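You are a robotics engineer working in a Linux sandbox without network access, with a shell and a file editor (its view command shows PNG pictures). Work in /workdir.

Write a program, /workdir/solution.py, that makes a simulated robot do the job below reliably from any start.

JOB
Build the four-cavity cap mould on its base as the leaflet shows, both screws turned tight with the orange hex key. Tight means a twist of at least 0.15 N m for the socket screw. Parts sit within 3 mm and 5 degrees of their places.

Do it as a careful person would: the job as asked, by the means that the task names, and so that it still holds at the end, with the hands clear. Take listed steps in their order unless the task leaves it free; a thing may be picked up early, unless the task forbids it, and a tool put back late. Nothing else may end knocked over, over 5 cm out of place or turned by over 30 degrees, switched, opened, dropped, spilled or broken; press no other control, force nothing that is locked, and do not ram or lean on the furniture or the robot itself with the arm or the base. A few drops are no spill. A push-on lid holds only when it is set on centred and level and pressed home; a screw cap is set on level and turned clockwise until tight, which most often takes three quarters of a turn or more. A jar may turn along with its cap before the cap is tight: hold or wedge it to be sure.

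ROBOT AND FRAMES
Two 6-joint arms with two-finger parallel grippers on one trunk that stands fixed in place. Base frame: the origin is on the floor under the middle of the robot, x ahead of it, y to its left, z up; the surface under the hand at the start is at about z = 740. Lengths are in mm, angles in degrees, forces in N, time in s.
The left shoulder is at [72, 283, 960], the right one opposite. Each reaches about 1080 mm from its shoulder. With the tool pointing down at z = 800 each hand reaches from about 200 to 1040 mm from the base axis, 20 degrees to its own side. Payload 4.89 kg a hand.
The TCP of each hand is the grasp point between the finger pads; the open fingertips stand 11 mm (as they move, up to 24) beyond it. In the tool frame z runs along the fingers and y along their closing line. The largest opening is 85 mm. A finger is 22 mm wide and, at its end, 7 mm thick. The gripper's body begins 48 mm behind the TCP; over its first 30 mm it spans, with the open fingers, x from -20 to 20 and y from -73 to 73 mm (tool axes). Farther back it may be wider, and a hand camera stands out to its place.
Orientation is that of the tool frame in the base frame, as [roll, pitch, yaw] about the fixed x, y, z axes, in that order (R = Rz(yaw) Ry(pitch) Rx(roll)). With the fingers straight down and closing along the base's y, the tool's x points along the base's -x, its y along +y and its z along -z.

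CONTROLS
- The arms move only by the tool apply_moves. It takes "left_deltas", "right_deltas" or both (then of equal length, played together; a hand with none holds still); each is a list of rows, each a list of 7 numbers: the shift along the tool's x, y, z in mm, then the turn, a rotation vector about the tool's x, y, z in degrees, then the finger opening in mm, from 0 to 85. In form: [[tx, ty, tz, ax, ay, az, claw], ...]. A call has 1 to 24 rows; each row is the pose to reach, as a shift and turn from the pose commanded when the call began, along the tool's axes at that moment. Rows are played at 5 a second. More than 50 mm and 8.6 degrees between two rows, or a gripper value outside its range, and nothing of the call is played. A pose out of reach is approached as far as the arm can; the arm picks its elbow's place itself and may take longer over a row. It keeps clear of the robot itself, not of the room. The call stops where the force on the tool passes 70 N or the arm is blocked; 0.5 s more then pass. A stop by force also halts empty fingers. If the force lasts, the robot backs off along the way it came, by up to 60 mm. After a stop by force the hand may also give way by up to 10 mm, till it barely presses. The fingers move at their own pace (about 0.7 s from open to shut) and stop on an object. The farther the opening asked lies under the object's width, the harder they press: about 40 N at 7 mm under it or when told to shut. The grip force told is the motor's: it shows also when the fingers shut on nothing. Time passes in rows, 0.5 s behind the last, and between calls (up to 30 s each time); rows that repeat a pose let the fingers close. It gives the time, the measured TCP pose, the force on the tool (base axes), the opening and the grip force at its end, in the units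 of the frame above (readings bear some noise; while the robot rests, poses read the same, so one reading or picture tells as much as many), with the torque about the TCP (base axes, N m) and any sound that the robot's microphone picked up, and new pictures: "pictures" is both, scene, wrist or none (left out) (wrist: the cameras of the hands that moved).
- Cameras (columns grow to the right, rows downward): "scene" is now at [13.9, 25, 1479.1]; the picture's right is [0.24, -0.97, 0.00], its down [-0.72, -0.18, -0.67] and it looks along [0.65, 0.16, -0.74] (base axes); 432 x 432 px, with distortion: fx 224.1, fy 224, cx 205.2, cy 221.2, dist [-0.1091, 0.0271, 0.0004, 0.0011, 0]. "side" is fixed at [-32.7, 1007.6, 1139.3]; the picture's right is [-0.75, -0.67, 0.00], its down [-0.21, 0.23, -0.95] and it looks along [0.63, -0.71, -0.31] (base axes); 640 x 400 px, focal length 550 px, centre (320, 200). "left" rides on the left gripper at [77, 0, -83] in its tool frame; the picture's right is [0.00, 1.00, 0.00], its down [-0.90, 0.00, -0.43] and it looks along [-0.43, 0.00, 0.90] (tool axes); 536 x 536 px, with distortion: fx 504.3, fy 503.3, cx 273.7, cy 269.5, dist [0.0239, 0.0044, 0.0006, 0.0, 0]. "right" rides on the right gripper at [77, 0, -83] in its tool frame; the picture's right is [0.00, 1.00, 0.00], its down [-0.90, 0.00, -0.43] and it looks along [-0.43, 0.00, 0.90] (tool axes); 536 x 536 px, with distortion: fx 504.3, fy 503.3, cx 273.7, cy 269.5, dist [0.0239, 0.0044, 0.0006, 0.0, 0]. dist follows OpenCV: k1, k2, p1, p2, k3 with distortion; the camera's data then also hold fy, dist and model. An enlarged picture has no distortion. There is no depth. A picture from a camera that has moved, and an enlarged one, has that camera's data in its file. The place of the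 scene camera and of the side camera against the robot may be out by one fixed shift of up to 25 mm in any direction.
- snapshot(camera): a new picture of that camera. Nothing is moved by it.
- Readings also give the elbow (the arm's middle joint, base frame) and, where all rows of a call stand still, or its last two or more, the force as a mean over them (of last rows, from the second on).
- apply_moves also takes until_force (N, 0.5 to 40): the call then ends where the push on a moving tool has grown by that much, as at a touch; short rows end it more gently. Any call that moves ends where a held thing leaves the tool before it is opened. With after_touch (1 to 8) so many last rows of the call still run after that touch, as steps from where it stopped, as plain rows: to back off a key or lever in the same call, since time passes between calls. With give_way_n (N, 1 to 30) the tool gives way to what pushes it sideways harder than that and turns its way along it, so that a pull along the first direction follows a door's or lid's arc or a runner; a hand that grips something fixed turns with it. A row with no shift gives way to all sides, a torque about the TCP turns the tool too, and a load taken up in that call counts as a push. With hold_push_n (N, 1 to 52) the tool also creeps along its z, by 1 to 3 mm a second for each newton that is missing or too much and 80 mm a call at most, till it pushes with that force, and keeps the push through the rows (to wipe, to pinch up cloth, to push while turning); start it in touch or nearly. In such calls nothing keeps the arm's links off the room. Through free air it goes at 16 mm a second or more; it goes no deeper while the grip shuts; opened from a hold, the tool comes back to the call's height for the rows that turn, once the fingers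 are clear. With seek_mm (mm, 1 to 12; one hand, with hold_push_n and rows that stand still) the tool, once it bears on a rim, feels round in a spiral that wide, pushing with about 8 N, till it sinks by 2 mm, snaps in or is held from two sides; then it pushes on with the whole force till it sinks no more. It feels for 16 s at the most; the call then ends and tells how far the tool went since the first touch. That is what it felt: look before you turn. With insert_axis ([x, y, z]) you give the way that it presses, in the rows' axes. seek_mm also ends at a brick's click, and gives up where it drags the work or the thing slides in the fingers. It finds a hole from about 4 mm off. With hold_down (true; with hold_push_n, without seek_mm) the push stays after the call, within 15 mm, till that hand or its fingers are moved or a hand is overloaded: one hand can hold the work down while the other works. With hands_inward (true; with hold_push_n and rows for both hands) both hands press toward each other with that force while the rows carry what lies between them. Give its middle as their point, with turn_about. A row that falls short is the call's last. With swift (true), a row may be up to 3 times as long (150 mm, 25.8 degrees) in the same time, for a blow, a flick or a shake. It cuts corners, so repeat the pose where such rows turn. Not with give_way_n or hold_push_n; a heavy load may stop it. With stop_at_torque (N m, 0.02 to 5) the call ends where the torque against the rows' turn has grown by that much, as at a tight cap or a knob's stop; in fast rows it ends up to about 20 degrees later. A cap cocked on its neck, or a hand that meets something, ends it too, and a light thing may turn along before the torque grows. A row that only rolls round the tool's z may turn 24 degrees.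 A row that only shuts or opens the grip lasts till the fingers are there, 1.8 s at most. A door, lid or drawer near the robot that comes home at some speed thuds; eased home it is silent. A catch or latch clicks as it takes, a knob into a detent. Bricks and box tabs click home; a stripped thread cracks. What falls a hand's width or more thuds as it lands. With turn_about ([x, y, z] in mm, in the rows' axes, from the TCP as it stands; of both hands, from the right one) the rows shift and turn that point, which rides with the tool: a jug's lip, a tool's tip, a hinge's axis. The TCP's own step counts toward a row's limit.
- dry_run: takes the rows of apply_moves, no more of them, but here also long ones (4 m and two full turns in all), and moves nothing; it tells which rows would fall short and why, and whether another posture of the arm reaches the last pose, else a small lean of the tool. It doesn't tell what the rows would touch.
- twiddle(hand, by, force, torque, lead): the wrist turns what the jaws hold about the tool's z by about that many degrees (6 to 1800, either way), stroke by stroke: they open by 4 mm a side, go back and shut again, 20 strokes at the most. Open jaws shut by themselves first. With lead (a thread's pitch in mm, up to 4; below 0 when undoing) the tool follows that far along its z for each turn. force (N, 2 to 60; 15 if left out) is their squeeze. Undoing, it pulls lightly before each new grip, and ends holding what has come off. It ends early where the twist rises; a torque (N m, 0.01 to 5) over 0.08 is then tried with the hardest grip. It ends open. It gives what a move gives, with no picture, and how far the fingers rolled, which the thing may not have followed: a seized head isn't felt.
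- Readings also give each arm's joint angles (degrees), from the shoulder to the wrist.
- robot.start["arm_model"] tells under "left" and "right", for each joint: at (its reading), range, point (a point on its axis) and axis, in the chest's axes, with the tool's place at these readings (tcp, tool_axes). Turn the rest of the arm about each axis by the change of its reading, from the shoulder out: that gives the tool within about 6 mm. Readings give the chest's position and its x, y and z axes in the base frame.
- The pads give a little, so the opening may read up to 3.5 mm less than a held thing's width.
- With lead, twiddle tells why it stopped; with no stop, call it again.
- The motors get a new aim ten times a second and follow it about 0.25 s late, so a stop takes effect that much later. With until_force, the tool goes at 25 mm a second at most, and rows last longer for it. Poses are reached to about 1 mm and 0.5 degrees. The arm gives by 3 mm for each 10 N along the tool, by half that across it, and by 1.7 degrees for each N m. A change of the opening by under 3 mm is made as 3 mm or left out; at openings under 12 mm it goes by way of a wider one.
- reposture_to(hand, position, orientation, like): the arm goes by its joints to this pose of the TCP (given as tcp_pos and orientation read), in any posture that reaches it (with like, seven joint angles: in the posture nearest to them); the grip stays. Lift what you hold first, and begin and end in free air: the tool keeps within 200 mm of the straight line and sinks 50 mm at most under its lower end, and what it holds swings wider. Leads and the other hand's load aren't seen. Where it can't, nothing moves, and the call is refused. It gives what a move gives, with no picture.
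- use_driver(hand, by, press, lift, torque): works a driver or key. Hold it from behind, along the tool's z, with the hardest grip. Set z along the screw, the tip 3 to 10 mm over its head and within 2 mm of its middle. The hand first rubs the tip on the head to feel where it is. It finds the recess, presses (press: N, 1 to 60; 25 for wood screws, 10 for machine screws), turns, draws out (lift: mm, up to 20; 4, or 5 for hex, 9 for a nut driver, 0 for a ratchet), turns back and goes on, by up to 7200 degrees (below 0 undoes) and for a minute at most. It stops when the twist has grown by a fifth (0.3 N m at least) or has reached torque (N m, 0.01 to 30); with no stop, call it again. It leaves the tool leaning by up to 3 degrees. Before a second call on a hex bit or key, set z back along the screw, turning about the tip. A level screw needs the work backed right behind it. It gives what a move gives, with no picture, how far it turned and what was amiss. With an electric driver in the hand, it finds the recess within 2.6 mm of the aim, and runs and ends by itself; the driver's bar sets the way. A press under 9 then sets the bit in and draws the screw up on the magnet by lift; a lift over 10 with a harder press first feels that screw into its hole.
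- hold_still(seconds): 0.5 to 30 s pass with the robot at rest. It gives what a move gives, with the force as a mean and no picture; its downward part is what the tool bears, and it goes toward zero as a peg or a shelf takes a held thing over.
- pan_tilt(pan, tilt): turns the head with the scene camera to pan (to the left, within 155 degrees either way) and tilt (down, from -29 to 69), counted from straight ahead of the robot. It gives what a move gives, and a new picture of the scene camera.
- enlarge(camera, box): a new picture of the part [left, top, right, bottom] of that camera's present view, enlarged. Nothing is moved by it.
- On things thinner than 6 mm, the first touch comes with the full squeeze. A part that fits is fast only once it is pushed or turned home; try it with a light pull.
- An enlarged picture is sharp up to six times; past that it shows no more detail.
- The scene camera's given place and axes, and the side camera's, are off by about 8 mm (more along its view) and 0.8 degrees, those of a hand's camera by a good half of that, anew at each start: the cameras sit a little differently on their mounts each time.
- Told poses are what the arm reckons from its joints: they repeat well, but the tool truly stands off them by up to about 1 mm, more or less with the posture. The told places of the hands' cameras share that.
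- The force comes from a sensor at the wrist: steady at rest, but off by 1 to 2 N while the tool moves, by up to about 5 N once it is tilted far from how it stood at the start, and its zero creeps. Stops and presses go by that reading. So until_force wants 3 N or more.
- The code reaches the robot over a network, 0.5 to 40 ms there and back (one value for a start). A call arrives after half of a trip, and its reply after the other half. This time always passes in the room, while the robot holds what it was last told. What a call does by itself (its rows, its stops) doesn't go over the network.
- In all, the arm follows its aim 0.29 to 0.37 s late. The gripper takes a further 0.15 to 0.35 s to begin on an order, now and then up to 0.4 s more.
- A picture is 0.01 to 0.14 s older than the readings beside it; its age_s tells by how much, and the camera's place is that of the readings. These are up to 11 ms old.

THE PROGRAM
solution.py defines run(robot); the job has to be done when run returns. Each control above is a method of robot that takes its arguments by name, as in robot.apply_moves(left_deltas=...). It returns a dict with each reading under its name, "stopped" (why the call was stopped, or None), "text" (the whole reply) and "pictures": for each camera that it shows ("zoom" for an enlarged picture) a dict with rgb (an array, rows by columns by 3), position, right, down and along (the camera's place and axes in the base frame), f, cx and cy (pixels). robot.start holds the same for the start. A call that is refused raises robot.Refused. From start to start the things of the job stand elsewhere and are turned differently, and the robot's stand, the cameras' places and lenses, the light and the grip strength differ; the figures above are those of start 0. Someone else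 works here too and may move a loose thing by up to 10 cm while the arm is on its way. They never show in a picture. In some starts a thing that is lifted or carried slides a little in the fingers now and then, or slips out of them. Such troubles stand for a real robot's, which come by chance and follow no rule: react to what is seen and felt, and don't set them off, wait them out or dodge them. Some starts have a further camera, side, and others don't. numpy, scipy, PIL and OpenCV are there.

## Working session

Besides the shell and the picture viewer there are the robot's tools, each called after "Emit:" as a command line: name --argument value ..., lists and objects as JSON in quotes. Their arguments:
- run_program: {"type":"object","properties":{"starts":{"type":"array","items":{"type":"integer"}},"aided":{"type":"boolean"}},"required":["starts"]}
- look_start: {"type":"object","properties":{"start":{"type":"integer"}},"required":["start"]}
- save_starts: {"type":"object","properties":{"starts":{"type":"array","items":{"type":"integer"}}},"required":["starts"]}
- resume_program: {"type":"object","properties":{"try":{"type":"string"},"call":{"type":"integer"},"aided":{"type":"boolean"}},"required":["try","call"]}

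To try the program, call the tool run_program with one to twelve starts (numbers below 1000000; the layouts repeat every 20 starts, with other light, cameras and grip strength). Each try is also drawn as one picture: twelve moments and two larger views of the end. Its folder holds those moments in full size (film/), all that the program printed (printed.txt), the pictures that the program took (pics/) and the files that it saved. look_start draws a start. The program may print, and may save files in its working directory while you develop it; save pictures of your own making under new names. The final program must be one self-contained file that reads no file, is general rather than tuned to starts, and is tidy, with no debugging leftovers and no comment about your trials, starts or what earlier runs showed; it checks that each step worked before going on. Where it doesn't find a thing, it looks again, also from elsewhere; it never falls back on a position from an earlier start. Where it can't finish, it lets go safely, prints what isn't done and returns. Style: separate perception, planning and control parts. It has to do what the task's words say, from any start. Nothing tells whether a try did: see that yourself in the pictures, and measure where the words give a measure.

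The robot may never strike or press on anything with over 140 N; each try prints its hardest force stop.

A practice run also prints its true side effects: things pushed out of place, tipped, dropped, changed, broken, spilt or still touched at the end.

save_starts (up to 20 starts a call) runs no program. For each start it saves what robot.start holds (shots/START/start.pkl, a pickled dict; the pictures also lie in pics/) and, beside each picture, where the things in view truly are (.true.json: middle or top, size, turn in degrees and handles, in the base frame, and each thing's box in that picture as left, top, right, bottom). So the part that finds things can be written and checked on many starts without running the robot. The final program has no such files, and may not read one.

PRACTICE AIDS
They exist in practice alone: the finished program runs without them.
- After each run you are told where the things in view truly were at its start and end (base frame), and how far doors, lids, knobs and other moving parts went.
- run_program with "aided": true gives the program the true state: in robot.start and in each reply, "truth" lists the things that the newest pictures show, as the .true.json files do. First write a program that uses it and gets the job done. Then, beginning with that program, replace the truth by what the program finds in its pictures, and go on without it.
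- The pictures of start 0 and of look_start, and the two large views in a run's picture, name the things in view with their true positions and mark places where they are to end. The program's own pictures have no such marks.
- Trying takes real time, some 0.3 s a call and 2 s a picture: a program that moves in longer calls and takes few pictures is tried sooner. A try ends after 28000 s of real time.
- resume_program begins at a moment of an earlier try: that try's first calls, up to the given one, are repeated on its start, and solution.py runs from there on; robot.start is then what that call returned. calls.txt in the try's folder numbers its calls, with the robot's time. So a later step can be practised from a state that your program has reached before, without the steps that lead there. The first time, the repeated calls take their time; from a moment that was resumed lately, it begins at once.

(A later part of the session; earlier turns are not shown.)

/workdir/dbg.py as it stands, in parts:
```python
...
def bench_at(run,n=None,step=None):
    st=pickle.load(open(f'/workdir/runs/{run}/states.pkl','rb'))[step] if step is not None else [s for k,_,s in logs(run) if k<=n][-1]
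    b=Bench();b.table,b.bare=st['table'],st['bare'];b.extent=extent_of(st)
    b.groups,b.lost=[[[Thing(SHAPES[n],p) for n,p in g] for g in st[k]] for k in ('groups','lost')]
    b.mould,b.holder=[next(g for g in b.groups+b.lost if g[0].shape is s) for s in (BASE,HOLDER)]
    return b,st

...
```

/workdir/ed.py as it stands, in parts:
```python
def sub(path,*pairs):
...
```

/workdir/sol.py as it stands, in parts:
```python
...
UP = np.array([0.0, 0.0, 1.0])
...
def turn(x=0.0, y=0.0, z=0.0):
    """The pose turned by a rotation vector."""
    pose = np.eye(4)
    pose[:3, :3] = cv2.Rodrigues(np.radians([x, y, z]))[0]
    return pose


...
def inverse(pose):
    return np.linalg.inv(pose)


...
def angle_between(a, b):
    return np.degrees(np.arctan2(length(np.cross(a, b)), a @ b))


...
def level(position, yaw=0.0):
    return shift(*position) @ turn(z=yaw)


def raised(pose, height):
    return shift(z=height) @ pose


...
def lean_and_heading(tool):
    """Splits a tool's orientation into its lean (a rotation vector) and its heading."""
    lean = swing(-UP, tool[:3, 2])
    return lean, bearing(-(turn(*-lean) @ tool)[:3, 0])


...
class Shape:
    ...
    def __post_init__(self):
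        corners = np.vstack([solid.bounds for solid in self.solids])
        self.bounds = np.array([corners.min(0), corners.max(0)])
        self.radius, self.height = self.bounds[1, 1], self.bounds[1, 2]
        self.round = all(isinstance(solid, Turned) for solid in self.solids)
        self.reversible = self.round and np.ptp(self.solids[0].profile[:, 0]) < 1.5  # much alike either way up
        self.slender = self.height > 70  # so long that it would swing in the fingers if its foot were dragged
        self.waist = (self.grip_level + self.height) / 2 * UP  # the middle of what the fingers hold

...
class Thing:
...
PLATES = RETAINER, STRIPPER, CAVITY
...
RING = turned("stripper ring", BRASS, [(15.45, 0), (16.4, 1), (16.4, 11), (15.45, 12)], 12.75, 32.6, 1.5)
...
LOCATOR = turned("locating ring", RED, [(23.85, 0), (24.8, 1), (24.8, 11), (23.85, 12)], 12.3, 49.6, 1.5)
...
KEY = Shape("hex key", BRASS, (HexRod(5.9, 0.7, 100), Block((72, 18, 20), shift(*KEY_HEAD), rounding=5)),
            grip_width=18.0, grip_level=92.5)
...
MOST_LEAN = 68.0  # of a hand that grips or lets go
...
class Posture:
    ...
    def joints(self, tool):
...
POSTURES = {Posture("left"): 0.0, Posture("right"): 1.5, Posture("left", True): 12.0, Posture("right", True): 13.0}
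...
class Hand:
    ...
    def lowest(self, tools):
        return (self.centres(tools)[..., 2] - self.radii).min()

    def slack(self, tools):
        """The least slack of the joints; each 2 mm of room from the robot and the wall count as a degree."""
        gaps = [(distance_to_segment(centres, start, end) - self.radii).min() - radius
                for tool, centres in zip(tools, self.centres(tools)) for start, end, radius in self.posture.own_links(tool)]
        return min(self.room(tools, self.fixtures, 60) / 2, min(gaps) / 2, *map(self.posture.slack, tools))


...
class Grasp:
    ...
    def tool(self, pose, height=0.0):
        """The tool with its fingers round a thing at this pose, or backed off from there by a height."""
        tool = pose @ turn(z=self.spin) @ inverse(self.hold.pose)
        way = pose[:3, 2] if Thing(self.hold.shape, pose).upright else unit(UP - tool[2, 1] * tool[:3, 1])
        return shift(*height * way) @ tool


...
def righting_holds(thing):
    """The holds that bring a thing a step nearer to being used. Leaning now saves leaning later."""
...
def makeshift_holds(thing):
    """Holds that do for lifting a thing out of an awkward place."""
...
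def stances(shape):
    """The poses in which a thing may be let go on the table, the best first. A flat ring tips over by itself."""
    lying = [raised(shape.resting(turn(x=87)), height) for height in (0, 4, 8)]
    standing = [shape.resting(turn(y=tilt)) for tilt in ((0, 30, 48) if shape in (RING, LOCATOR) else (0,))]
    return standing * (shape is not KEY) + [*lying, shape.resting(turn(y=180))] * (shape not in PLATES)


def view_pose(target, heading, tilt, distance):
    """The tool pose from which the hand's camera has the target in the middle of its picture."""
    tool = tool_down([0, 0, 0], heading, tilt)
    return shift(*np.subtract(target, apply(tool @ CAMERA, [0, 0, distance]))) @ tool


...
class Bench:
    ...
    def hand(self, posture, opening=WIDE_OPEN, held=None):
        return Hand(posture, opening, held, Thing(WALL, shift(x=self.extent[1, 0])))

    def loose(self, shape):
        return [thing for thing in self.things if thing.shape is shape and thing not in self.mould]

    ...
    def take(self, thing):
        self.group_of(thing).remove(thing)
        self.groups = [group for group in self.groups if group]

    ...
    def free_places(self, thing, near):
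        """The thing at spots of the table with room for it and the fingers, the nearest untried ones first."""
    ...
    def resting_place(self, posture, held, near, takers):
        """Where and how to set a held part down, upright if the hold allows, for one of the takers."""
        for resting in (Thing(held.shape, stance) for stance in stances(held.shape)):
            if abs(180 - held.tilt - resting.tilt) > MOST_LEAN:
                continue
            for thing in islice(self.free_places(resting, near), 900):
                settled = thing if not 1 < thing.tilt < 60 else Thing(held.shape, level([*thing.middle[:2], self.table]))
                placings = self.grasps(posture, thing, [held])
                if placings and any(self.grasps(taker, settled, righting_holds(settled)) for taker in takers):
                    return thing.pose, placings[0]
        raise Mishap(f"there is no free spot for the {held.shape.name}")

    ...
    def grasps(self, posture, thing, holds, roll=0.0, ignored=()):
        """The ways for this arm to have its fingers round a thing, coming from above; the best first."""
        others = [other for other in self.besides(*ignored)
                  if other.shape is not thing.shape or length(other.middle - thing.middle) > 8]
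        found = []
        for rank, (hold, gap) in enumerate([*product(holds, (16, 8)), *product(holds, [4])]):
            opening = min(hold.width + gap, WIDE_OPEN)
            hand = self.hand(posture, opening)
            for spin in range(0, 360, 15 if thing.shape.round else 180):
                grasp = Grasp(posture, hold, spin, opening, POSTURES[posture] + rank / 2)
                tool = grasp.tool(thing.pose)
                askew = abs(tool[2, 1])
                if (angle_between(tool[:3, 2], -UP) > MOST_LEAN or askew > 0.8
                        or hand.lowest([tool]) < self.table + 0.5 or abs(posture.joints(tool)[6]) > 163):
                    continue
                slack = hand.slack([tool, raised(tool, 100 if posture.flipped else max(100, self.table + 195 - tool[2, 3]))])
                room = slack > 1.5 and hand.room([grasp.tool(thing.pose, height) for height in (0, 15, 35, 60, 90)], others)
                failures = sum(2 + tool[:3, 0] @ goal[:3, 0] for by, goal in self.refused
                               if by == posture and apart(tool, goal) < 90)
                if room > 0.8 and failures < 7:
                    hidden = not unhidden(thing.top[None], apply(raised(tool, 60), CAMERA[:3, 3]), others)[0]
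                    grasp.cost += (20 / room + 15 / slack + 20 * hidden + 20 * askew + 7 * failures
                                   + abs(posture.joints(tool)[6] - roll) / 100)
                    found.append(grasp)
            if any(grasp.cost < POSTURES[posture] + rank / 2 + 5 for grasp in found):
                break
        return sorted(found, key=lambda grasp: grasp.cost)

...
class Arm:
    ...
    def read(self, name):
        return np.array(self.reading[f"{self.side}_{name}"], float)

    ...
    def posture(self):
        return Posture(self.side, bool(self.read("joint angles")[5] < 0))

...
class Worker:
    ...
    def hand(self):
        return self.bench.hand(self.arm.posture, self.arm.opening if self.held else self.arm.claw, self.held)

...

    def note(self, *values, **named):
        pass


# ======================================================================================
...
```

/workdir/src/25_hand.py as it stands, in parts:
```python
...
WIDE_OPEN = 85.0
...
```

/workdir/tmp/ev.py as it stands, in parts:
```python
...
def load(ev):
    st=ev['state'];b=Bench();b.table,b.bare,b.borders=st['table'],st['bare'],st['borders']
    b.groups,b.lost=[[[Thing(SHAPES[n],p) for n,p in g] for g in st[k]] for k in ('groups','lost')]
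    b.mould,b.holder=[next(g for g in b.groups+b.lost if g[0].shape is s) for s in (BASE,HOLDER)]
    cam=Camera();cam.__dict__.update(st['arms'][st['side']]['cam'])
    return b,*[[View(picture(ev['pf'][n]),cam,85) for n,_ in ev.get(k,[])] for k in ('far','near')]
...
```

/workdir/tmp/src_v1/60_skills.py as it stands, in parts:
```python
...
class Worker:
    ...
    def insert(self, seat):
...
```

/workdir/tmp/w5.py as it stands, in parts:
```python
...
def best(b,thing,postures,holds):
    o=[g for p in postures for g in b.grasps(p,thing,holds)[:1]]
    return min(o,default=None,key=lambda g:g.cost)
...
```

```bash
cd /workdir && cat src/70_job.py; cat dev.py; cat build.py; cat cfg.json
```

```text
# ======================================================================================
# The job
# ======================================================================================

ATTEMPTS = 8


def persist(worker, step):
    """Repeats a step until it has worked. At every other attempt a held thing is taken afresh."""
    for attempt in range(ATTEMPTS):
        try:
            if attempt and (attempt % 2 == 0 or worker.bench.mould in worker.bench.lost):
                worker.put_down()
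            if attempt and not worker.held:
                worker.look_over(worker.arm.pose[:3, 3])
            for seat in worker.bench.vacated():
                worker.install(seat)
            return step()
        except Mishap as mishap:
            if attempt == ATTEMPTS - 1:
                raise
            print(f"{mishap}; trying again")


def steps_of(worker):
    def fitting(seats):
        return [(f"fit the {seat.shape.name}", partial(worker.install, seat)) for seat in seats]

    return ([("find the parts", worker.take_stock)] + fitting(BEFORE_TIGHTENING)
            + [("tighten a screw", partial(worker.tighten, number)) for number in range(2)]
            + [("put the key back", worker.put_key_back)] + fitting(AFTER_TIGHTENING))


def run(robot):
    worker = Worker(robot)
    steps = steps_of(worker)
    try:
        while steps:
            persist(worker, steps[0][1])
            del steps[0]
    except (Mishap, robot.Refused) as mishap:
        print(f"Stopped: {mishap}. Not done: " + ", ".join(name for name, _ in steps))
    else:
        print("The mould is built.")
    with suppress(Mishap, robot.Refused):
        worker.put_down()
        worker.park()
# ---------------- development tail ----------------
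import pickle, time, os, json
np.set_printoptions(precision=2, suppress=True, linewidth=200)
CFG = json.load(open('/workdir/cfg.json'))
SEATS = BEFORE_TIGHTENING + AFTER_TIGHTENING
SHAPES = {s.name: s for s in list(globals().values()) if isinstance(s, Shape)}


DROPS = {'plan': {}}
T0 = time.time()


class Counted:
    def __init__(self, robot):
        self._r, self.n = robot, 0
    def sabotage(self, a, k):
        w = DROPS.get('worker')
        if len(k) == 1 and w and w.held and DROPS.get('step') in DROPS['plan']:
            (key, rows), = k.items()
            left = DROPS['plan'][DROPS['step']]
            if len(rows) >= 3 and (left < len(rows) - 1 or DROPS.get('calls', 0) >= 1):
                at = min(left, len(rows) - 2)
                del DROPS['plan'][DROPS['step']]
                DROPS['calls'] = 0
                rows = [list(r) for r in (rows + rows[-1:] * 3)[:at + 3]]
                for row in rows[at:]:
                    row[6] = min(85.0, w.arm.opening + 14)
                a(**{key: rows})
                self.n += 1
                r = dict(a(**{key: [[0.0] * 7]}))
                r['stopped'] = 'the held thing left the tool'
                print('DROP', DROPS['step'], w.held.shape.name, 'call', self.n, 'at', r[key.split('_')[0] + '_tcp_pos'])
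                return r
            if len(rows) >= 3:
                DROPS['plan'][DROPS['step']] = max(0, left - len(rows) + 1)
                DROPS['calls'] = DROPS.get('calls', 0) + 1
        return a(**k)
    def __getattr__(self, name):
        a = getattr(self._r, name)
        if name in ('start', 'Refused'):
            return a
        def call(**k):
            self.n += 1
            r = self.sabotage(a, k) if name == 'apply_moves' else a(**k)
            if r.get('stopped') and 'force on the tool changed' not in r['stopped'] and 'sank' not in r['stopped'] or 'out of reach' in r['text'] or 'fall short' in r['text'] or 'sound' in r['text']:
                print('   !', self.n, ' | '.join(l for l in r['text'].split('\n') if not l.startswith(('left_', 'right_', 'chest', 'head', 'time', 'left joints', 'right joints')))[:260])
            return r
        return call


def _note(self, *values, pivot=None):
    out = []
    for v in values:
        if isinstance(v, Fit):
            p = self.arm.pose if pivot is None else pivot
            out.append('%.2f/%d %s' % (v.support, v.count, step_of(inverse(p) @ v.move @ p).round(2) + 0))
        else:
            out.append('%.2f' % v if isinstance(v, float) else str(v)[:60])
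    print('  ', self.robot.n, *out)
    if values[0] in ('hold', 'refit', 'trim', 'tip', 'examine', 'closer', 'grasp'):
        LOG.append((self.robot.n, values[:1], _state(self)))
Worker.note = _note
LOG = []


def _state(w):
    b = w.bench
    return dict(table=b.table, things=[(t.shape.name, t.pose) for t in b.things], mould=[b.things.index(t) for t in b.mould if t in b.things], bare=b.bare, extent=b.extent,
                groups=[[(t.shape.name, t.pose) for t in g] for g in b.groups], lost=[[(t.shape.name, t.pose) for t in g] for g in b.lost],
                seated=[(SEATS.index(s), b.mould.index(t)) for s, t in b.seated.items() if t in b.mould], side=w.arm.side, held=w.held and (w.held.shape.name, w.held.pose, w.held.width), n=w.robot.n, opening=w.arm.opening,
                arms={s: dict(cam=dict(a.camera.__dict__), claw=a.claw, table=a.table, bias=a.bias, looks=a.looks, commanded=a.commanded, agreements=a.agreements) for s, a in w.arms.items()})


def _restore(w, st):
    b = w.bench
    b.table, b.bare = st['table'], st['bare'] if st['bare'].shape[1] == 2 else st['bare'][st['bare'][:, 2] > 35, :2]
    b.extent = st.get('extent', np.array([b.bare.min(0) - 40, b.bare.max(0) + 40]))
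    if 'groups' in st:
        b.groups, b.lost = [[[Thing(SHAPES[n], p) for n, p in g] for g in st[k]] for k in ('groups', 'lost')]
    else:
        things = [Thing(SHAPES[n], p) for n, p in st['things']]
        mould = [things[i] for i in st['mould']]
        holder = [t for t in things if t.shape is HOLDER] + [t for t in things if t.shape in (PILLAR, SPRUE, KEY) and t not in mould]
        b.groups, b.lost = [mould, holder] + [[t] for t in things if t not in mould + holder], []
    b.mould, b.holder = [next(g for g in b.groups + b.lost if g[0].shape is s) for s in (BASE, HOLDER)]
    b.seated = {SEATS[i]: b.mould[j] for i, j in st.get('seated', [])}
    w.arm, w.held = w.arms[st['side']], st['held'] and Hold(SHAPES[st['held'][0]], *st['held'][1:])
    w.robot.n += CFG.get('call', st['n'])
    for s, d in st['arms'].items():
        d = dict(d)
        w.arms[s].camera.__dict__.update(d.pop('cam'))
        if length((d['commanded'] - w.arms[s].pose)[:3, 3]) > 2:
            d.update(commanded=w.arms[s].pose, claw=0 if w.held and s == w.arm.side else w.arms[s].opening)
        w.arms[s].__dict__.update(d)


_steps_of, _run = steps_of, run


def steps_of(worker):
    steps = list(enumerate(_steps_of(worker)))
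    if CFG.get('resume'):
        _restore(worker, pickle.load(open(f"/workdir/runs/{CFG['resume']}/states.pkl", 'rb'))[CFG['step']])
        steps = steps[CFG['step']:]
    if CFG.get('script'):
        steps = [(CFG['step'], ('script', lambda: exec(open('/workdir/tmp/' + CFG['script']).read(), {**globals(), 'w': worker})))]
    steps = [s for s in steps if s[0] < CFG.get('until', 99)]
    states = {}
    if CFG.get('drops'):
        import random
        rng = random.Random(str(worker.robot.start['left_tcp_pos']) + str(worker.robot.start['pictures']['left']['f']) + str(CFG.get('seed')))
        kinds = CFG.get('kinds') or [[1, 2, 3, 4], [6, 7], [8, 9], [11, 12], [14, 15, 16, 17], [19, 20], [21], [22], [5, 13, 18]]
        DROPS.update(worker=worker, plan={rng.choice(kind): rng.randrange(1, 14) for kind in rng.sample(kinds, CFG['drops'])})
    def wrapped(i, name, step):
        def go():
            states.setdefault(i, _state(worker))
            pickle.dump(states, open('states.pkl', 'wb'))
            print(f"#{i} {name} call {worker.robot.n} t {worker.arm.reading['time']} {worker.arm.side}")
            DROPS['step'] = i
            if time.time() - T0 > CFG.get('limit', 1e9):
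                raise SystemExit
            try:
                step()
            finally:
                states[i + 1] = _state(worker)
                pickle.dump(states, open('states.pkl', 'wb'))
                pickle.dump(LOG, open('log.pkl', 'wb'))
            if i == 0:
                print('table', [a.table for a in worker.arms.values()], [step_of(a.camera.mount) for a in worker.arms.values()], [a.bias for a in worker.arms.values()], [g[0].shape.name for g in worker.bench.lost])
        return go
    return [(name, wrapped(i, name, step)) for i, (name, step) in steps]


def run(robot):
    import io, contextlib, traceback
    t = time.time()
    with open('log.txt', 'w', buffering=1) as f, contextlib.redirect_stdout(f):
        try:
            _run(Counted(robot))
        except SystemExit:
            print('TIME LIMIT at step', DROPS.get('step'))
        except Exception:
            print('CRASH', traceback.format_exc()[-1200:])
    lines = open('log.txt').read().split('\n')
    import re
    text = '\n'.join(l[:200] for l in lines if l and not l.startswith(('  ', '#', 'table')))
    text = re.sub(r'DROP (\d+) [^\n]*\n[^\n]*slipped out of the fingers', r'D\1', text).replace('; trying again', '').replace('the ', '').split('. Not done')[0]
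    print(text.replace('\n', '; ')[-CFG.get("tail", 900):], '| seeks', sum(' seek ' in l for l in lines), '| real %.0f s' % (time.time() - t))
import glob,sys
parts=sorted(glob.glob('/workdir/src/[0-9]*.py'))
text=''.join(open(p).read() for p in parts).rstrip()+'\n'
open('/workdir/sol.py','w').write(text)
if len(sys.argv)>1:
    for extra in sys.argv[1:]:
        if extra!='final': text+='\n\n'+open(extra).read()
    open('/workdir/solution.py','w').write(text)
{"drops":4,"tail":1000}
```

```bash
cd /workdir && sed -n 300,348p src/40_planning.py; cat tmp/syn.py; cat ed.py; cat sumry.sh; cat lg.sh
```

```text
        self.mould, self.holder = [next(group for group in self.lost if group[0].shape is shape)
                                   for shape in (BASE, HOLDER)]
        self.bare = np.zeros((0, 2))  # spots of the table with bare wood all around
        self.extent = np.array([[0, -1000], [1100, 1000]])  # of the table; until it is seen, all within reach
        self.seated = {}  # the thing that was put in each seat
        self.laid = []  # the spots where a thing was set down other than upright
        self.refused = []  # (posture, goal) of the moves that could not be made

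    @property
    def things(self):
        return members(self.groups)

    def hand(self, posture, opening=WIDE_OPEN, held=None):
        return Hand(posture, opening, held, Thing(WALL, shift(x=self.extent[1, 0])))

    def loose(self, shape):
        return [thing for thing in self.things if thing.shape is shape and thing not in self.mould]

    def besides(self, *things):
        return [other for other in self.things if other not in things]

    def group_of(self, thing):
        return next(group for group in self.groups if thing in group)

    def take(self, thing):
        self.group_of(thing).remove(thing)
        self.groups = [group for group in self.groups if group]

    def add(self, thing, group):
        group.append(thing)
        if group not in self.groups:
            self.groups.append(group)

    def lose(self, group):
        if group in self.groups:
            self.groups.remove(group)
            self.lost.append(group)

    def mislay(self, thing):
        self.take(thing)
        self.lost.append([thing])

    def lose_vanished(self, views):
        """Gives up the things that are no longer in their places. A core is safe only under its plate."""
        for group in list(self.groups):
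            if group[0].shape is not LEAFLET and vanished(views, group[0], self.besides(group[0])):
                self.lose(group)
        if self.mould in self.groups and self.top_plate().shape is BASE:
            for core in self.mould[1:]:
import sys; sys.path.insert(0,'/workdir/tmp')
from w5 import *
LAY=sorted(pickle.load(open('/workdir/tmp/layouts.pkl','rb')))
TILT={CORE:[95,95,180,0],SCREW:[79,79,180],PILLAR:[90],RING:[0,180],BUSH:[83,83,180],SPRUE:[57,90,180],LOCATOR:[0,180],KEY:[87,87,87,180],RETAINER:[0],STRIPPER:[0],CAVITY:[0]}
KINDS=[CORE,CORE,SCREW,SCREW,PILLAR,PILLAR,RING,RING,BUSH,SPRUE,LOCATOR,KEY,KEY,RETAINER,STRIPPER,CAVITY]
def case(i):
    rng=np.random.default_rng(i);shape=KINDS[i%len(KINDS)];b=layout(int(rng.choice(LAY)))
    for seat in BEFORE_TIGHTENING+AFTER_TIGHTENING:
        if seat.shape is shape or shape is KEY and seat.shape is PILLAR: break
        b.take(b.loose(seat.shape)[0]);b.add(Thing(seat.shape,b.seat_pose(seat)),b.mould)
    th=b.loose(shape)[0];b.take(th);tilt=rng.choice(TILT[shape])
    rest=shape.resting(turn(x=tilt) if shape is KEY else turn(y=tilt))
    def gap(t):
        pts=np.vstack([t.skin,apply(t.pose,shape.flesh[::5])])
        return min(min(o.distance(pts,10).min(),t.distance(o.skin,10).min()) for o in b.things)
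    while 1:
        u=rng.uniform(0,1);p=th.middle*(1-u)+u*apply(b.mould[0].pose,[seat.x*rng.choice([-1,1]),0,0])+rng.normal(0,45,3)
        t=Thing(shape,level([*p[:2],b.table+25*(rng.random()<.4 and shape.round)],rng.uniform(0,360))@rest)
        on=t.skin[:,2].min()>b.table+10
        if gap(t)>-.2 and b.in_the_open(t.skin).all() and (not on or overlap(t,b.mould[0])): break
    if rng.random()<.6 and not on:
        d=shift(*turn(z=rng.uniform(0,360))[:3,0]*2)
        for _ in range(40):
            n=Thing(shape,d@t.pose)
            if gap(n)<0 or not b.in_the_open(n.skin).all(): break
            t=n
    b.add(t,[]);return b,t
def go(i):
    b,t=case(i);return f'{i} '+chain(b,t)
if __name__=='__main__':
    ids=eval(sys.argv[1])
    with Pool(2) as p:
        n=0
        for r in p.imap_unordered(go,ids):
            n+=1
            if len(ids)<20 or not ('OK' in r or 'HOLDER' in r): print(r[:230],flush=True)
    print(n,'done')
def sub(path,*pairs):
    p='/workdir/src/'+[f for f in __import__('os').listdir('/workdir/src') if f.startswith(path)][0] if path[0].isdigit() else path
    s=open(p).read()
    for a,b in zip(pairs[::2],pairs[1::2]):
        if isinstance(a,tuple):
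            assert s.count(a[0])==1,(s.count(a[0]),a[0]);i=s.index(a[0]);j=s.index(a[1],i+1) if a[1] else len(s);s=s[:i]+b+s[j:]
        else:
            assert s.count(a)==1,(s.count(a),a);s=s.replace(a,b)
    open(p,'w').write(s)
#!/bin/bash
for d in /workdir/runs/$1*; do echo "== $(basename $d) strokes $(grep -c stroke $d/log.txt)"; awk '/^#/{s=$1} / touch | seek | press /{ if ($2!="key" && ($2!="touch" || $3>1 || $3<-1.2) && ($2!="press" || $3>0.8 || $3<-0.8)) printf "%s%s %s; ", s, $2=="touch"?"":" "$2, $3=="seek"?"S"$4:$3}' $d/log.txt; echo; grep '!' $d/log.txt | grep -v "torque grew" | cut -c1-170; python3 /workdir/holds.py $(basename $d); done
#!/bin/bash
# compact log: lg.sh run [from-regex] [lines]
sed -n "/${2:-.}/,\$p" /workdir/runs/$1/log.txt | sed -E 's/ +/ /g; s/\[ /[/g; s/( -?0\.)+ ?\]/]/g; s/ \]/]/g; s/(core retainer|stripper|cavity) plate/\1/; s/(socket|guide|mould) //' | cut -c1-${4:-150} | head -${3:-60}
```

```bash
cd /workdir && cat tmp/w5.py; cat dbg.py | head -80
```

```text
import sys; sys.path.insert(0,'/workdir')
from dbg import *
from multiprocessing import Pool
cv2.setNumThreads(1)
def best(b,thing,postures,holds):
    o=[g for p in postures for g in b.grasps(p,thing,holds)[:1]]
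    return min(o,default=None,key=lambda g:g.cost)
def chain(b,th):
    shape=th.shape;t0=time.time()
    seat=b.holder[0].pose@KEY_SLOT if shape is KEY else (lambda s:b.mould[0].pose@shift(s.x,0,s.level+s.proud))([s for s in BEFORE_TIGHTENING+AFTER_TIGHTENING if s.shape is shape][0])
    able=[p for p in POSTURES if b.grasps(p,Thing(shape,seat),usual_holds(shape)[:1],ignored=b.loose(shape))]
    out=f"{shape.name[-8:]} {th.middle.round()} a{len(able)}:"
    for i in range(5):
        H=righting_holds(th);g=best(b,th,able,H);out+=f" t{th.tilt:.0f}"
        if g and th.upright: out+=' OK';break
        if not g:
            H=H+makeshift_holds(th);g=best(b,th,POSTURES,H);out+='m'
        if not g:
            s=next(b.shoves(th),None)
            if not s: out+=' STUCK';break
            out+=f' SHOVE{(s[1][:3,3]-th.middle)[:2].round()}{(s[2]-s[1])[:2,3].round()}';th.pose=shift(*(s[2]-s[1])[:3,3]*.7)@th.pose;continue
        out+=f"[{H.index(g.hold)} c{g.cost:.0f}]"
        b.take(th)
        if shape is KEY and g.hold.tilt>130 and b.grasps(g.posture,Thing(KEY,seat),[g.hold]): out+=' HOLDER';break
        try: pose,pl=b.resting_place(g.posture,g.hold,th.middle,able)
        except Mishap: out+=' NOSPOT';break
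        out+=f"d{apart(pose,th.pose):.0f} c{pl.cost:.0f}";th=Thing(shape,pose)
        if 1<th.tilt<60: out+=f'~{th.tilt:.0f}';th=Thing(shape,level([*th.middle[:2],b.table]))
        b.add(th,[])
    return out+f" {time.time()-t0:.0f}s"
def one(a):
    run,n,name=a;shape=SHAPES[name]
    S=pickle.load(open(f'/workdir/runs/{run}/states.pkl','rb'))
    b,st=bench_at(run,step=n) if n<30 else bench_at(run,n)
    return run+' '+chain(b,max(b.loose(shape),key=lambda t:t.tilt))
if __name__=='__main__':
  C=[('035_start81',14,STRIPPER),('035_start72',10,KEY),('038_start90',7,SCREW),('038_start92',7,SCREW),('038_start89',167,CORE),('038_start94',388,KEY),('038_start98',14,STRIPPER)]
  with Pool(2) as p: print('\n'.join(p.map(one,[(a,b,c.name) for a,b,c in C],1)))
import numpy as np,cv2,pickle,json,glob,time
from sol import *
np.set_printoptions(precision=2,suppress=True,linewidth=170)
def draw(view,things,others=(),held=False,scale=1,crop=None,col=(0,255,0),img=None,text=None):
    im=cv2.resize(view.rgb[...,::-1],None,fx=scale,fy=scale,interpolation=cv2.INTER_CUBIC) if img is None else img
    if things:
        e=visible_edges(view,things,others,held)
        for p in (view.project(e[:,0])+.5)*scale: cv2.circle(im,(int(p[0]),int(p[1])),1 if scale>1 else 0,col,-1)
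    if crop:
        c=((view.project(things[0].middle)+.5)*scale).astype(int);im=cv2.copyMakeBorder(im,*[crop]*4,0);c=np.clip(c,0,int(536*scale))
        im=im[c[1]+crop//2:c[1]+crop//2+crop,c[0]+crop//2:c[0]+crop//2+crop].copy()
    if text: cv2.putText(im,text,(3,14),0,.45,(0,255,255))
    return im
def sheet(ims,cols,out='/workdir/tmp/a.png'):
    ims=list(ims)
    while len(ims)%cols: ims.append(np.zeros_like(ims[0]))
    cv2.imwrite(out,np.vstack([np.hstack(ims[i:i+cols]) for i in range(0,len(ims),cols)]))
def truth(n):
    return json.load(open(glob.glob(f'/workdir/shots/{n%20}/pics/*scene.true.json')[0]))['things']
def survey(n):
    d=pickle.load(open(glob.glob(f'/workdir/runs/*_start{n}/survey.pkl')[-1],'rb'))
    cams={'left':Camera(),'right':Camera()};views=[View(p,cams[p['side']],85) for p in d]
    for c in cams.values(): c.learn_wood([v for v in views if v.camera is c])
    return views
def picture(path):
    p=json.load(open(path.replace('.png','.json')));p['rgb']=cv2.imread(path)[...,::-1].copy();return p
def cam1():
    cam=Camera();cam.mount=motion([3.9,3.87,-8.92,.49,.34,-.14]);cam.calibrated=True
    cam.learn_wood([View(p,cam,85) for p in pickle.load(open('/workdir/runs/003_start1/views.pkl','rb'))]);return cam
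SHAPES={s.name:s for s in list(globals().values()) if isinstance(s,Shape)}
def logs(run): return pickle.load(open(f'/workdir/runs/{run}/log.pkl','rb'))
def moment(run,n,which=-1,zoom=False,log=None):
    """view, things, mould, held (base frame) for the note at call n"""
    st=[s for k,_,s in (log or logs(run)) if k==n][which]
    cam=Camera();cam.__dict__.update(st['arms'][st['side']]['cam'])
    name='zoom' if zoom else st['side']
    f=[p for k,p in picfiles(run) if k<=n and p.endswith(name+'.png')][-1]
    v=View(picture(f),cam,st['opening']);things=[Thing(SHAPES[a],p) for a,p in st['things']]
    return v,things,[things[i] for i in st['mould']],([Thing(SHAPES[st['held'][0]],v.tool@st['held'][1])] if st['held'] else [])
def show(run,ns,cols=3,scale=1.2,zoom=False):
    ims=[]
    for n in ns:
        v,things,mould,held=moment(run,n,zoom=zoom)
        im=draw(v,things,held,scale=scale,text=f'{run} {n}')
        if held: draw(v,held,held=True,scale=scale,img=im,col=(255,0,255))
        ims.append(im)
    if cols: sheet(ims,cols)
    return ims
def picfiles(run):
    import re
    ns=[int(re.match(r'\D*(\d+)',l).group(1)) for l in open(f'/workdir/runs/{run}/calls.txt') if 'snapshot' in l or 'enlarge' in l]
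    fs=sorted([f for f in glob.glob(f'/workdir/runs/{run}/pics/*.png') if '/000_' not in f],key=lambda f:int(f.split('/')[-1].split('_')[0]))
    return list(zip(ns[-len(fs):],fs))
def extent_of(st):
    if 'extent' in st: return st['extent']
    if len(st.get('borders',[])):
        g=np.array(list(product(range(0,1100,5),range(-700,1100,5))),float);g=g[(g@st['borders'][:,:2].T+st['borders'][:,2]<0).all(1)]
        return np.array([g.min(0),g.max(0)])
    return np.array([st['bare'].min(0)[:2]-40,st['bare'].max(0)[:2]+40])
def bench_at(run,n=None,step=None):
    st=pickle.load(open(f'/workdir/runs/{run}/states.pkl','rb'))[step] if step is not None else [s for k,_,s in logs(run) if k<=n][-1]
    b=Bench();b.table,b.bare=st['table'],st['bare'];b.extent=extent_of(st)
    b.groups,b.lost=[[[Thing(SHAPES[n],p) for n,p in g] for g in st[k]] for k in ('groups','lost')]
    b.mould,b.holder=[next(g for g in b.groups+b.lost if g[0].shape is s) for s in (BASE,HOLDER)]
    return b,st

def layout(n):
    st=pickle.load(open('/workdir/tmp/layouts.pkl','rb'))[n]
    b=Bench();b.bare=st['bare'];b.extent=extent_of(st);b.groups,b.lost=[[Thing(SHAPES[a],p) for a,p in g] for g in st['groups']],[]
    b.mould,b.holder=[next(g for g in b.groups if g[0].shape is s) for s in (BASE,HOLDER)]
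    return b
def last_pics(run,n,k=4,scale=.6,zoom=False):
    fs=[p for j,p in picfiles(run) if j<=n and p.endswith('zoom.png')==zoom][-k:]
    ims=[cv2.resize(cv2.imread(f),(int(536*scale),)*2,interpolation=cv2.INTER_AREA) for f in fs]
    cv2.putText(ims[0],f'{run} {n}',(3,14),0,.45,(0,255,255));return ims
```

```bash
cd /workdir && python3 - <<'E'
from ed import *
sub('40','for height in (0, 4, 8)]\n    standing','for height in (0, 7, 14)]\n    standing')
E
python3 build.py && timeout 400 python3 tmp/w5.py; timeout 170 python3 tmp/syn.py '[50,51]'
```

```text
035_start81 er plate [526. 229. 760.] a3: t33m SHOVE[-38. 141.][ 12. -43.] t33m SHOVE[-39. -11.][43. 12.] t33m SHOVE[ 38. 141.][-12. -43.] t33m SHOVE[   0. -149.][ 0. 45.] t33m SHOVE[  0. 150.][  0. -45.] 11s
035_start72 hex key [567. -87. 749.] a2: t89m SHOVE[ 62. -36.][-39.  22.] t89[0 c5] HOLDER 4s
038_start90 et screw [533.  19. 746.] a2: t79m SHOVE[-23.   4.][45.  0.] t79m SHOVE[-22.   6.][ 43. -12.] t79m[21 c23]d20 c11 t87[6 c15]d12 c8 t0 OK 49s
038_start92 et screw [403. 283. 751.] a3: t118m[69 c185]d85 c3 t87[0 c5]d0 c5 t87[0 c5]d0 c5 t87[0 c5]d0 c5 t87[0 c5]d0 c5 131s
038_start89 core [299. 170. 752.] a2: t93[2 c9]d24 c4 t0 OK 2s
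038_start94 hex key [571. 202. 801.] a2: t180m[13 c18] NOSPOT 26s
038_start98 er plate [359. 381. 747.] a3: t0m[10 c27]d208 c3 t0 OK 3s
51 et screw [550.  -1. 752.] a3: t180m STUCK 97s
50 et screw [387.  69. 752.] a2: t180[9 c11]d68 c16 t87[0 c3]d0 c3 t87[0 c3]d0 c3 t87[0 c3]d0 c3 t87[0 c3]d0 c3 133s
2 done
```

```bash
cd /workdir && cat > tmp/k1.py <<'E'
import sys; sys.path.insert(0,'/workdir/tmp')
from w5 import *
b,st=bench_at('038_start94',388)
th=b.loose(KEY)[0];print(th.pose,th.tilt)
H=righting_holds(th);print(len(H),len(makeshift_holds(th)))
HH=H+makeshift_holds(th);g=best(b,th,POSTURES,HH);print(g.posture,g.hold.tilt,g.hold.width,lean_and_heading(g.tool(th.pose)))
b.take(th)
for st in stances(KEY):
    r=Thing(KEY,st);print('stance',r.tilt,abs(180-g.hold.tilt-r.tilt))
r=Thing(KEY,stances(KEY)[-1]);n=0
for t in islice(b.free_places(r,th.middle),40):
    print(t.middle,t.tilt,len(b.grasps(g.posture,t,[g.hold])),[len(b.grasps(p,t,righting_holds(t))) for p in list(POSTURES)[:2]])
E
timeout 300 python3 tmp/k1.py
```

```text
[[  0.42   0.91   0.01 570.64]
 [  0.91  -0.42   0.   201.64]
 [  0.01   0.    -1.   860.93]
 [  0.     0.     0.     1.  ]] 179.61169985669767
12 24
Posture(side='left', flipped=False) 32.388300143302345 72.0 (array([-13.56, -29.65,   0.  ]), np.float64(154.82503091086994))
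stance 87.0 60.61169985669767
stance 87.0 60.61169985669767
stance 87.0 60.61169985669767
stance 180.0 32.38830014330233
[565.11 170.46 797.25] 180.0 0 [7, 0]
[565.11 170.46 797.25] 180.0 0 [7, 7]
[565.11 170.46 797.25] 180.0 0 [4, 4]
[565.11 170.46 797.25] 180.0 0 [0, 0]
[565.11 170.46 797.25] 180.0 0 [0, 0]
[565.11 170.46 797.25] 180.0 0 [0, 0]
[565.11 170.46 797.25] 180.0 0 [9, 0]
[565.11 170.46 797.25] 180.0 0 [5, 0]
[565.11 170.46 797.25] 180.0 0 [2, 1]
[565.11 170.46 797.25] 180.0 0 [10, 8]
[565.11 170.46 797.25] 180.0 0 [0, 0]
[565.11 170.46 797.25] 180.0 0 [0, 0]
[565.11 170.46 797.25] 180.0 0 [0, 0]
[565.11 170.46 797.25] 180.0 0 [0, 0]
[565.11 170.46 797.25] 180.0 0 [7, 0]
[535.11 200.46 797.25] 180.0 0 [1, 1]
[535.11 200.46 797.25] 180.0 0 [0, 0]
[535.11 200.46 797.25] 180.0 0 [0, 0]
[535.11 200.46 797.25] 180.0 0 [0, 0]
[535.11 200.46 797.25] 180.0 0 [3, 0]
[535.11 200.46 797.25] 180.0 0 [0, 0]
[535.11 200.46 797.25] 180.0 0 [0, 0]
[535.11 200.46 797.25] 180.0 0 [0, 0]
[535.11 200.46 797.25] 180.0 0 [2, 0]
[535.11 230.46 797.25] 180.0 0 [5, 5]
[535.11 230.46 797.25] 180.0 0 [1, 1]
[535.11 230.46 797.25] 180.0 0 [0, 0]
[535.11 230.46 797.25] 180.0 0 [3, 0]
[535.11 230.46 797.25] 180.0 0 [4, 0]
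[535.11 230.46 797.25] 180.0 0 [1, 1]
[535.11 230.46 797.25] 180.0 0 [0, 0]
[535.11 230.46 797.25] 180.0 0 [0, 0]
[535.11 230.46 797.25] 180.0 0 [4, 0]
[535.11 230.46 797.25] 180.0 0 [4, 0]
[535.11 170.46 797.25] 180.0 0 [0, 0]
[535.11 170.46 797.25] 180.0 0 [0, 0]
[535.11 170.46 797.25] 180.0 0 [0, 0]
[535.11 170.46 797.25] 180.0 0 [0, 0]
[535.11 170.46 797.25] 180.0 0 [0, 0]
[535.11 170.46 797.25] 180.0 0 [0, 0]
```

```bash
cd /workdir && python3 - <<'E'
from ed import *
sub('40',('    lying = [raised(shape.resting','def view_pose'),'''    standing = [shape.resting(turn(y=tilt)) for tilt in ((0, 30, 48) if shape in (RING, LOCATOR) else (0,))]
    lying = [raised(shape.resting(turn(x=tilt)), height) for tilt, height in ((87, 0), (87, 7), (87, 14), (180, 4))]
    return standing * (shape is not KEY) + lying * (shape not in PLATES)


''',
'''    def slack(self, tools):
        """The least slack of the joints;''','''    def can_work(self, tool, table):
        """Whether the hand is upright enough to grip or let go at this pose, and stays above the table."""
        upright = angle_between(tool[:3, 2], -UP) < MOST_LEAN and abs(tool[2, 1]) < 0.8
        return upright and self.lowest([tool]) > table + 0.5

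    def slack(self, tools):
        """The least slack of the joints;''',
'''            if abs(180 - held.tilt - resting.tilt) > MOST_LEAN:
                continue
''','''            tools = (level([*near[:2], self.table]) @ resting.pose @ turn(z=spin) @ inverse(held.pose)
                     for spin in held.shape.spins)
            if not any(hand.can_work(tool, self.table) for tool in tools):
                continue
''',
'''        for resting in (Thing(held.shape, stance)''','''        hand = self.hand(posture, min(held.width + 16, WIDE_OPEN))
        for resting in (Thing(held.shape, stance)''',
'for spin in range(0, 360, 15 if thing.shape.round else 180):','for spin in thing.shape.spins:',
('                askew = abs(tool[2, 1])','                    continue\n                slack'),'''                if abs(posture.joints(tool)[6]) > 163 or not hand.can_work(tool, self.table):
''',
'20 * askew','20 * abs(tool[2, 1])')
sub('20','''        self.slender =''','''        self.spins = range(0, 360, 15 if self.round else 180)  # the turns after which it is as before
        self.slender =''')
E
python3 build.py && timeout 400 python3 tmp/w5.py; timeout 170 python3 tmp/syn.py '[50,2]'
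```

```text
035_start81 er plate [526. 229. 760.] a3: t33m SHOVE[-38. 141.][ 12. -43.] t33m SHOVE[-39. -11.][43. 12.] t33m SHOVE[ 38. 141.][-12. -43.] t33m SHOVE[   0. -149.][ 0. 45.] t33m SHOVE[  0. 150.][  0. -45.] 12s
035_start72 hex key [567. -87. 749.] a2: t89m SHOVE[ 62. -36.][-39.  22.] t89[0 c5] HOLDER 4s
038_start90 et screw [533.  19. 746.] a2: t79m SHOVE[-23.   4.][45.  0.] t79m SHOVE[-22.   6.][ 43. -12.] t79m[21 c23]d20 c11 t87[6 c15]d12 c8 t0 OK 51s
038_start92 et screw [403. 283. 751.] a3: t118m[69 c185]d85 c3 t87[0 c5]d0 c5 t87[0 c5]d0 c5 t87[0 c5]d0 c5 t87[0 c5]d0 c5 28s
038_start89 core [299. 170. 752.] a2: t93[2 c9]d24 c4 t0 OK 2s
038_start94 hex key [571. 202. 801.] a2: t180m[13 c18]d32 c3 t180[0 c8]d60 c3 t87[0 c5] HOLDER 3s
038_start98 er plate [359. 381. 747.] a3: t0m[10 c27]d208 c3 t0 OK 2s
50 et screw [387.  69. 752.] a2: t180[9 c11]d68 c16 t87[0 c3]d0 c3 t87[0 c3]d0 c3 t87[0 c3]d0 c3 t87[0 c3]d0 c3 3s
2 et screw [458. 217. 746.] a3: t79[9 c16]d16 c1 t0 OK 4s
2 done
```

```bash
cd /workdir && echo '{}' > cfg.json && cat > build.py <<'E'
import glob,sys
parts=sorted(glob.glob('/workdir/src/[0-9]*.py'))
text=''.join(open(p).read() for p in parts).rstrip()+'\n'
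open('/workdir/sol.py','w').write(text)
if len(sys.argv)>1:
    for extra in sys.argv[1:]:
        if extra!='final': text+='\n\n'+open(extra).read()
    if 'final' in sys.argv:
        import re
        text=re.sub(r'\n *self\.note\(.*','',text)
        text=text.replace('\n    def note(self, *values, **named):\n        pass\n','')
        assert 'note' not in text
    elif open('/workdir/cfg.json').read().strip()=='{}':
        text=text.replace("json.load(open('/workdir/cfg.json'))","{}")
    open('/workdir/solution.py','w').write(text)
E
python3 build.py final && python3 -c "import solution" && python3 build.py dev.py && python3 -c "import solution" && rm -rf tmp/src_v7 && cp -r src tmp/src_v7
```

```text
(no output)
```

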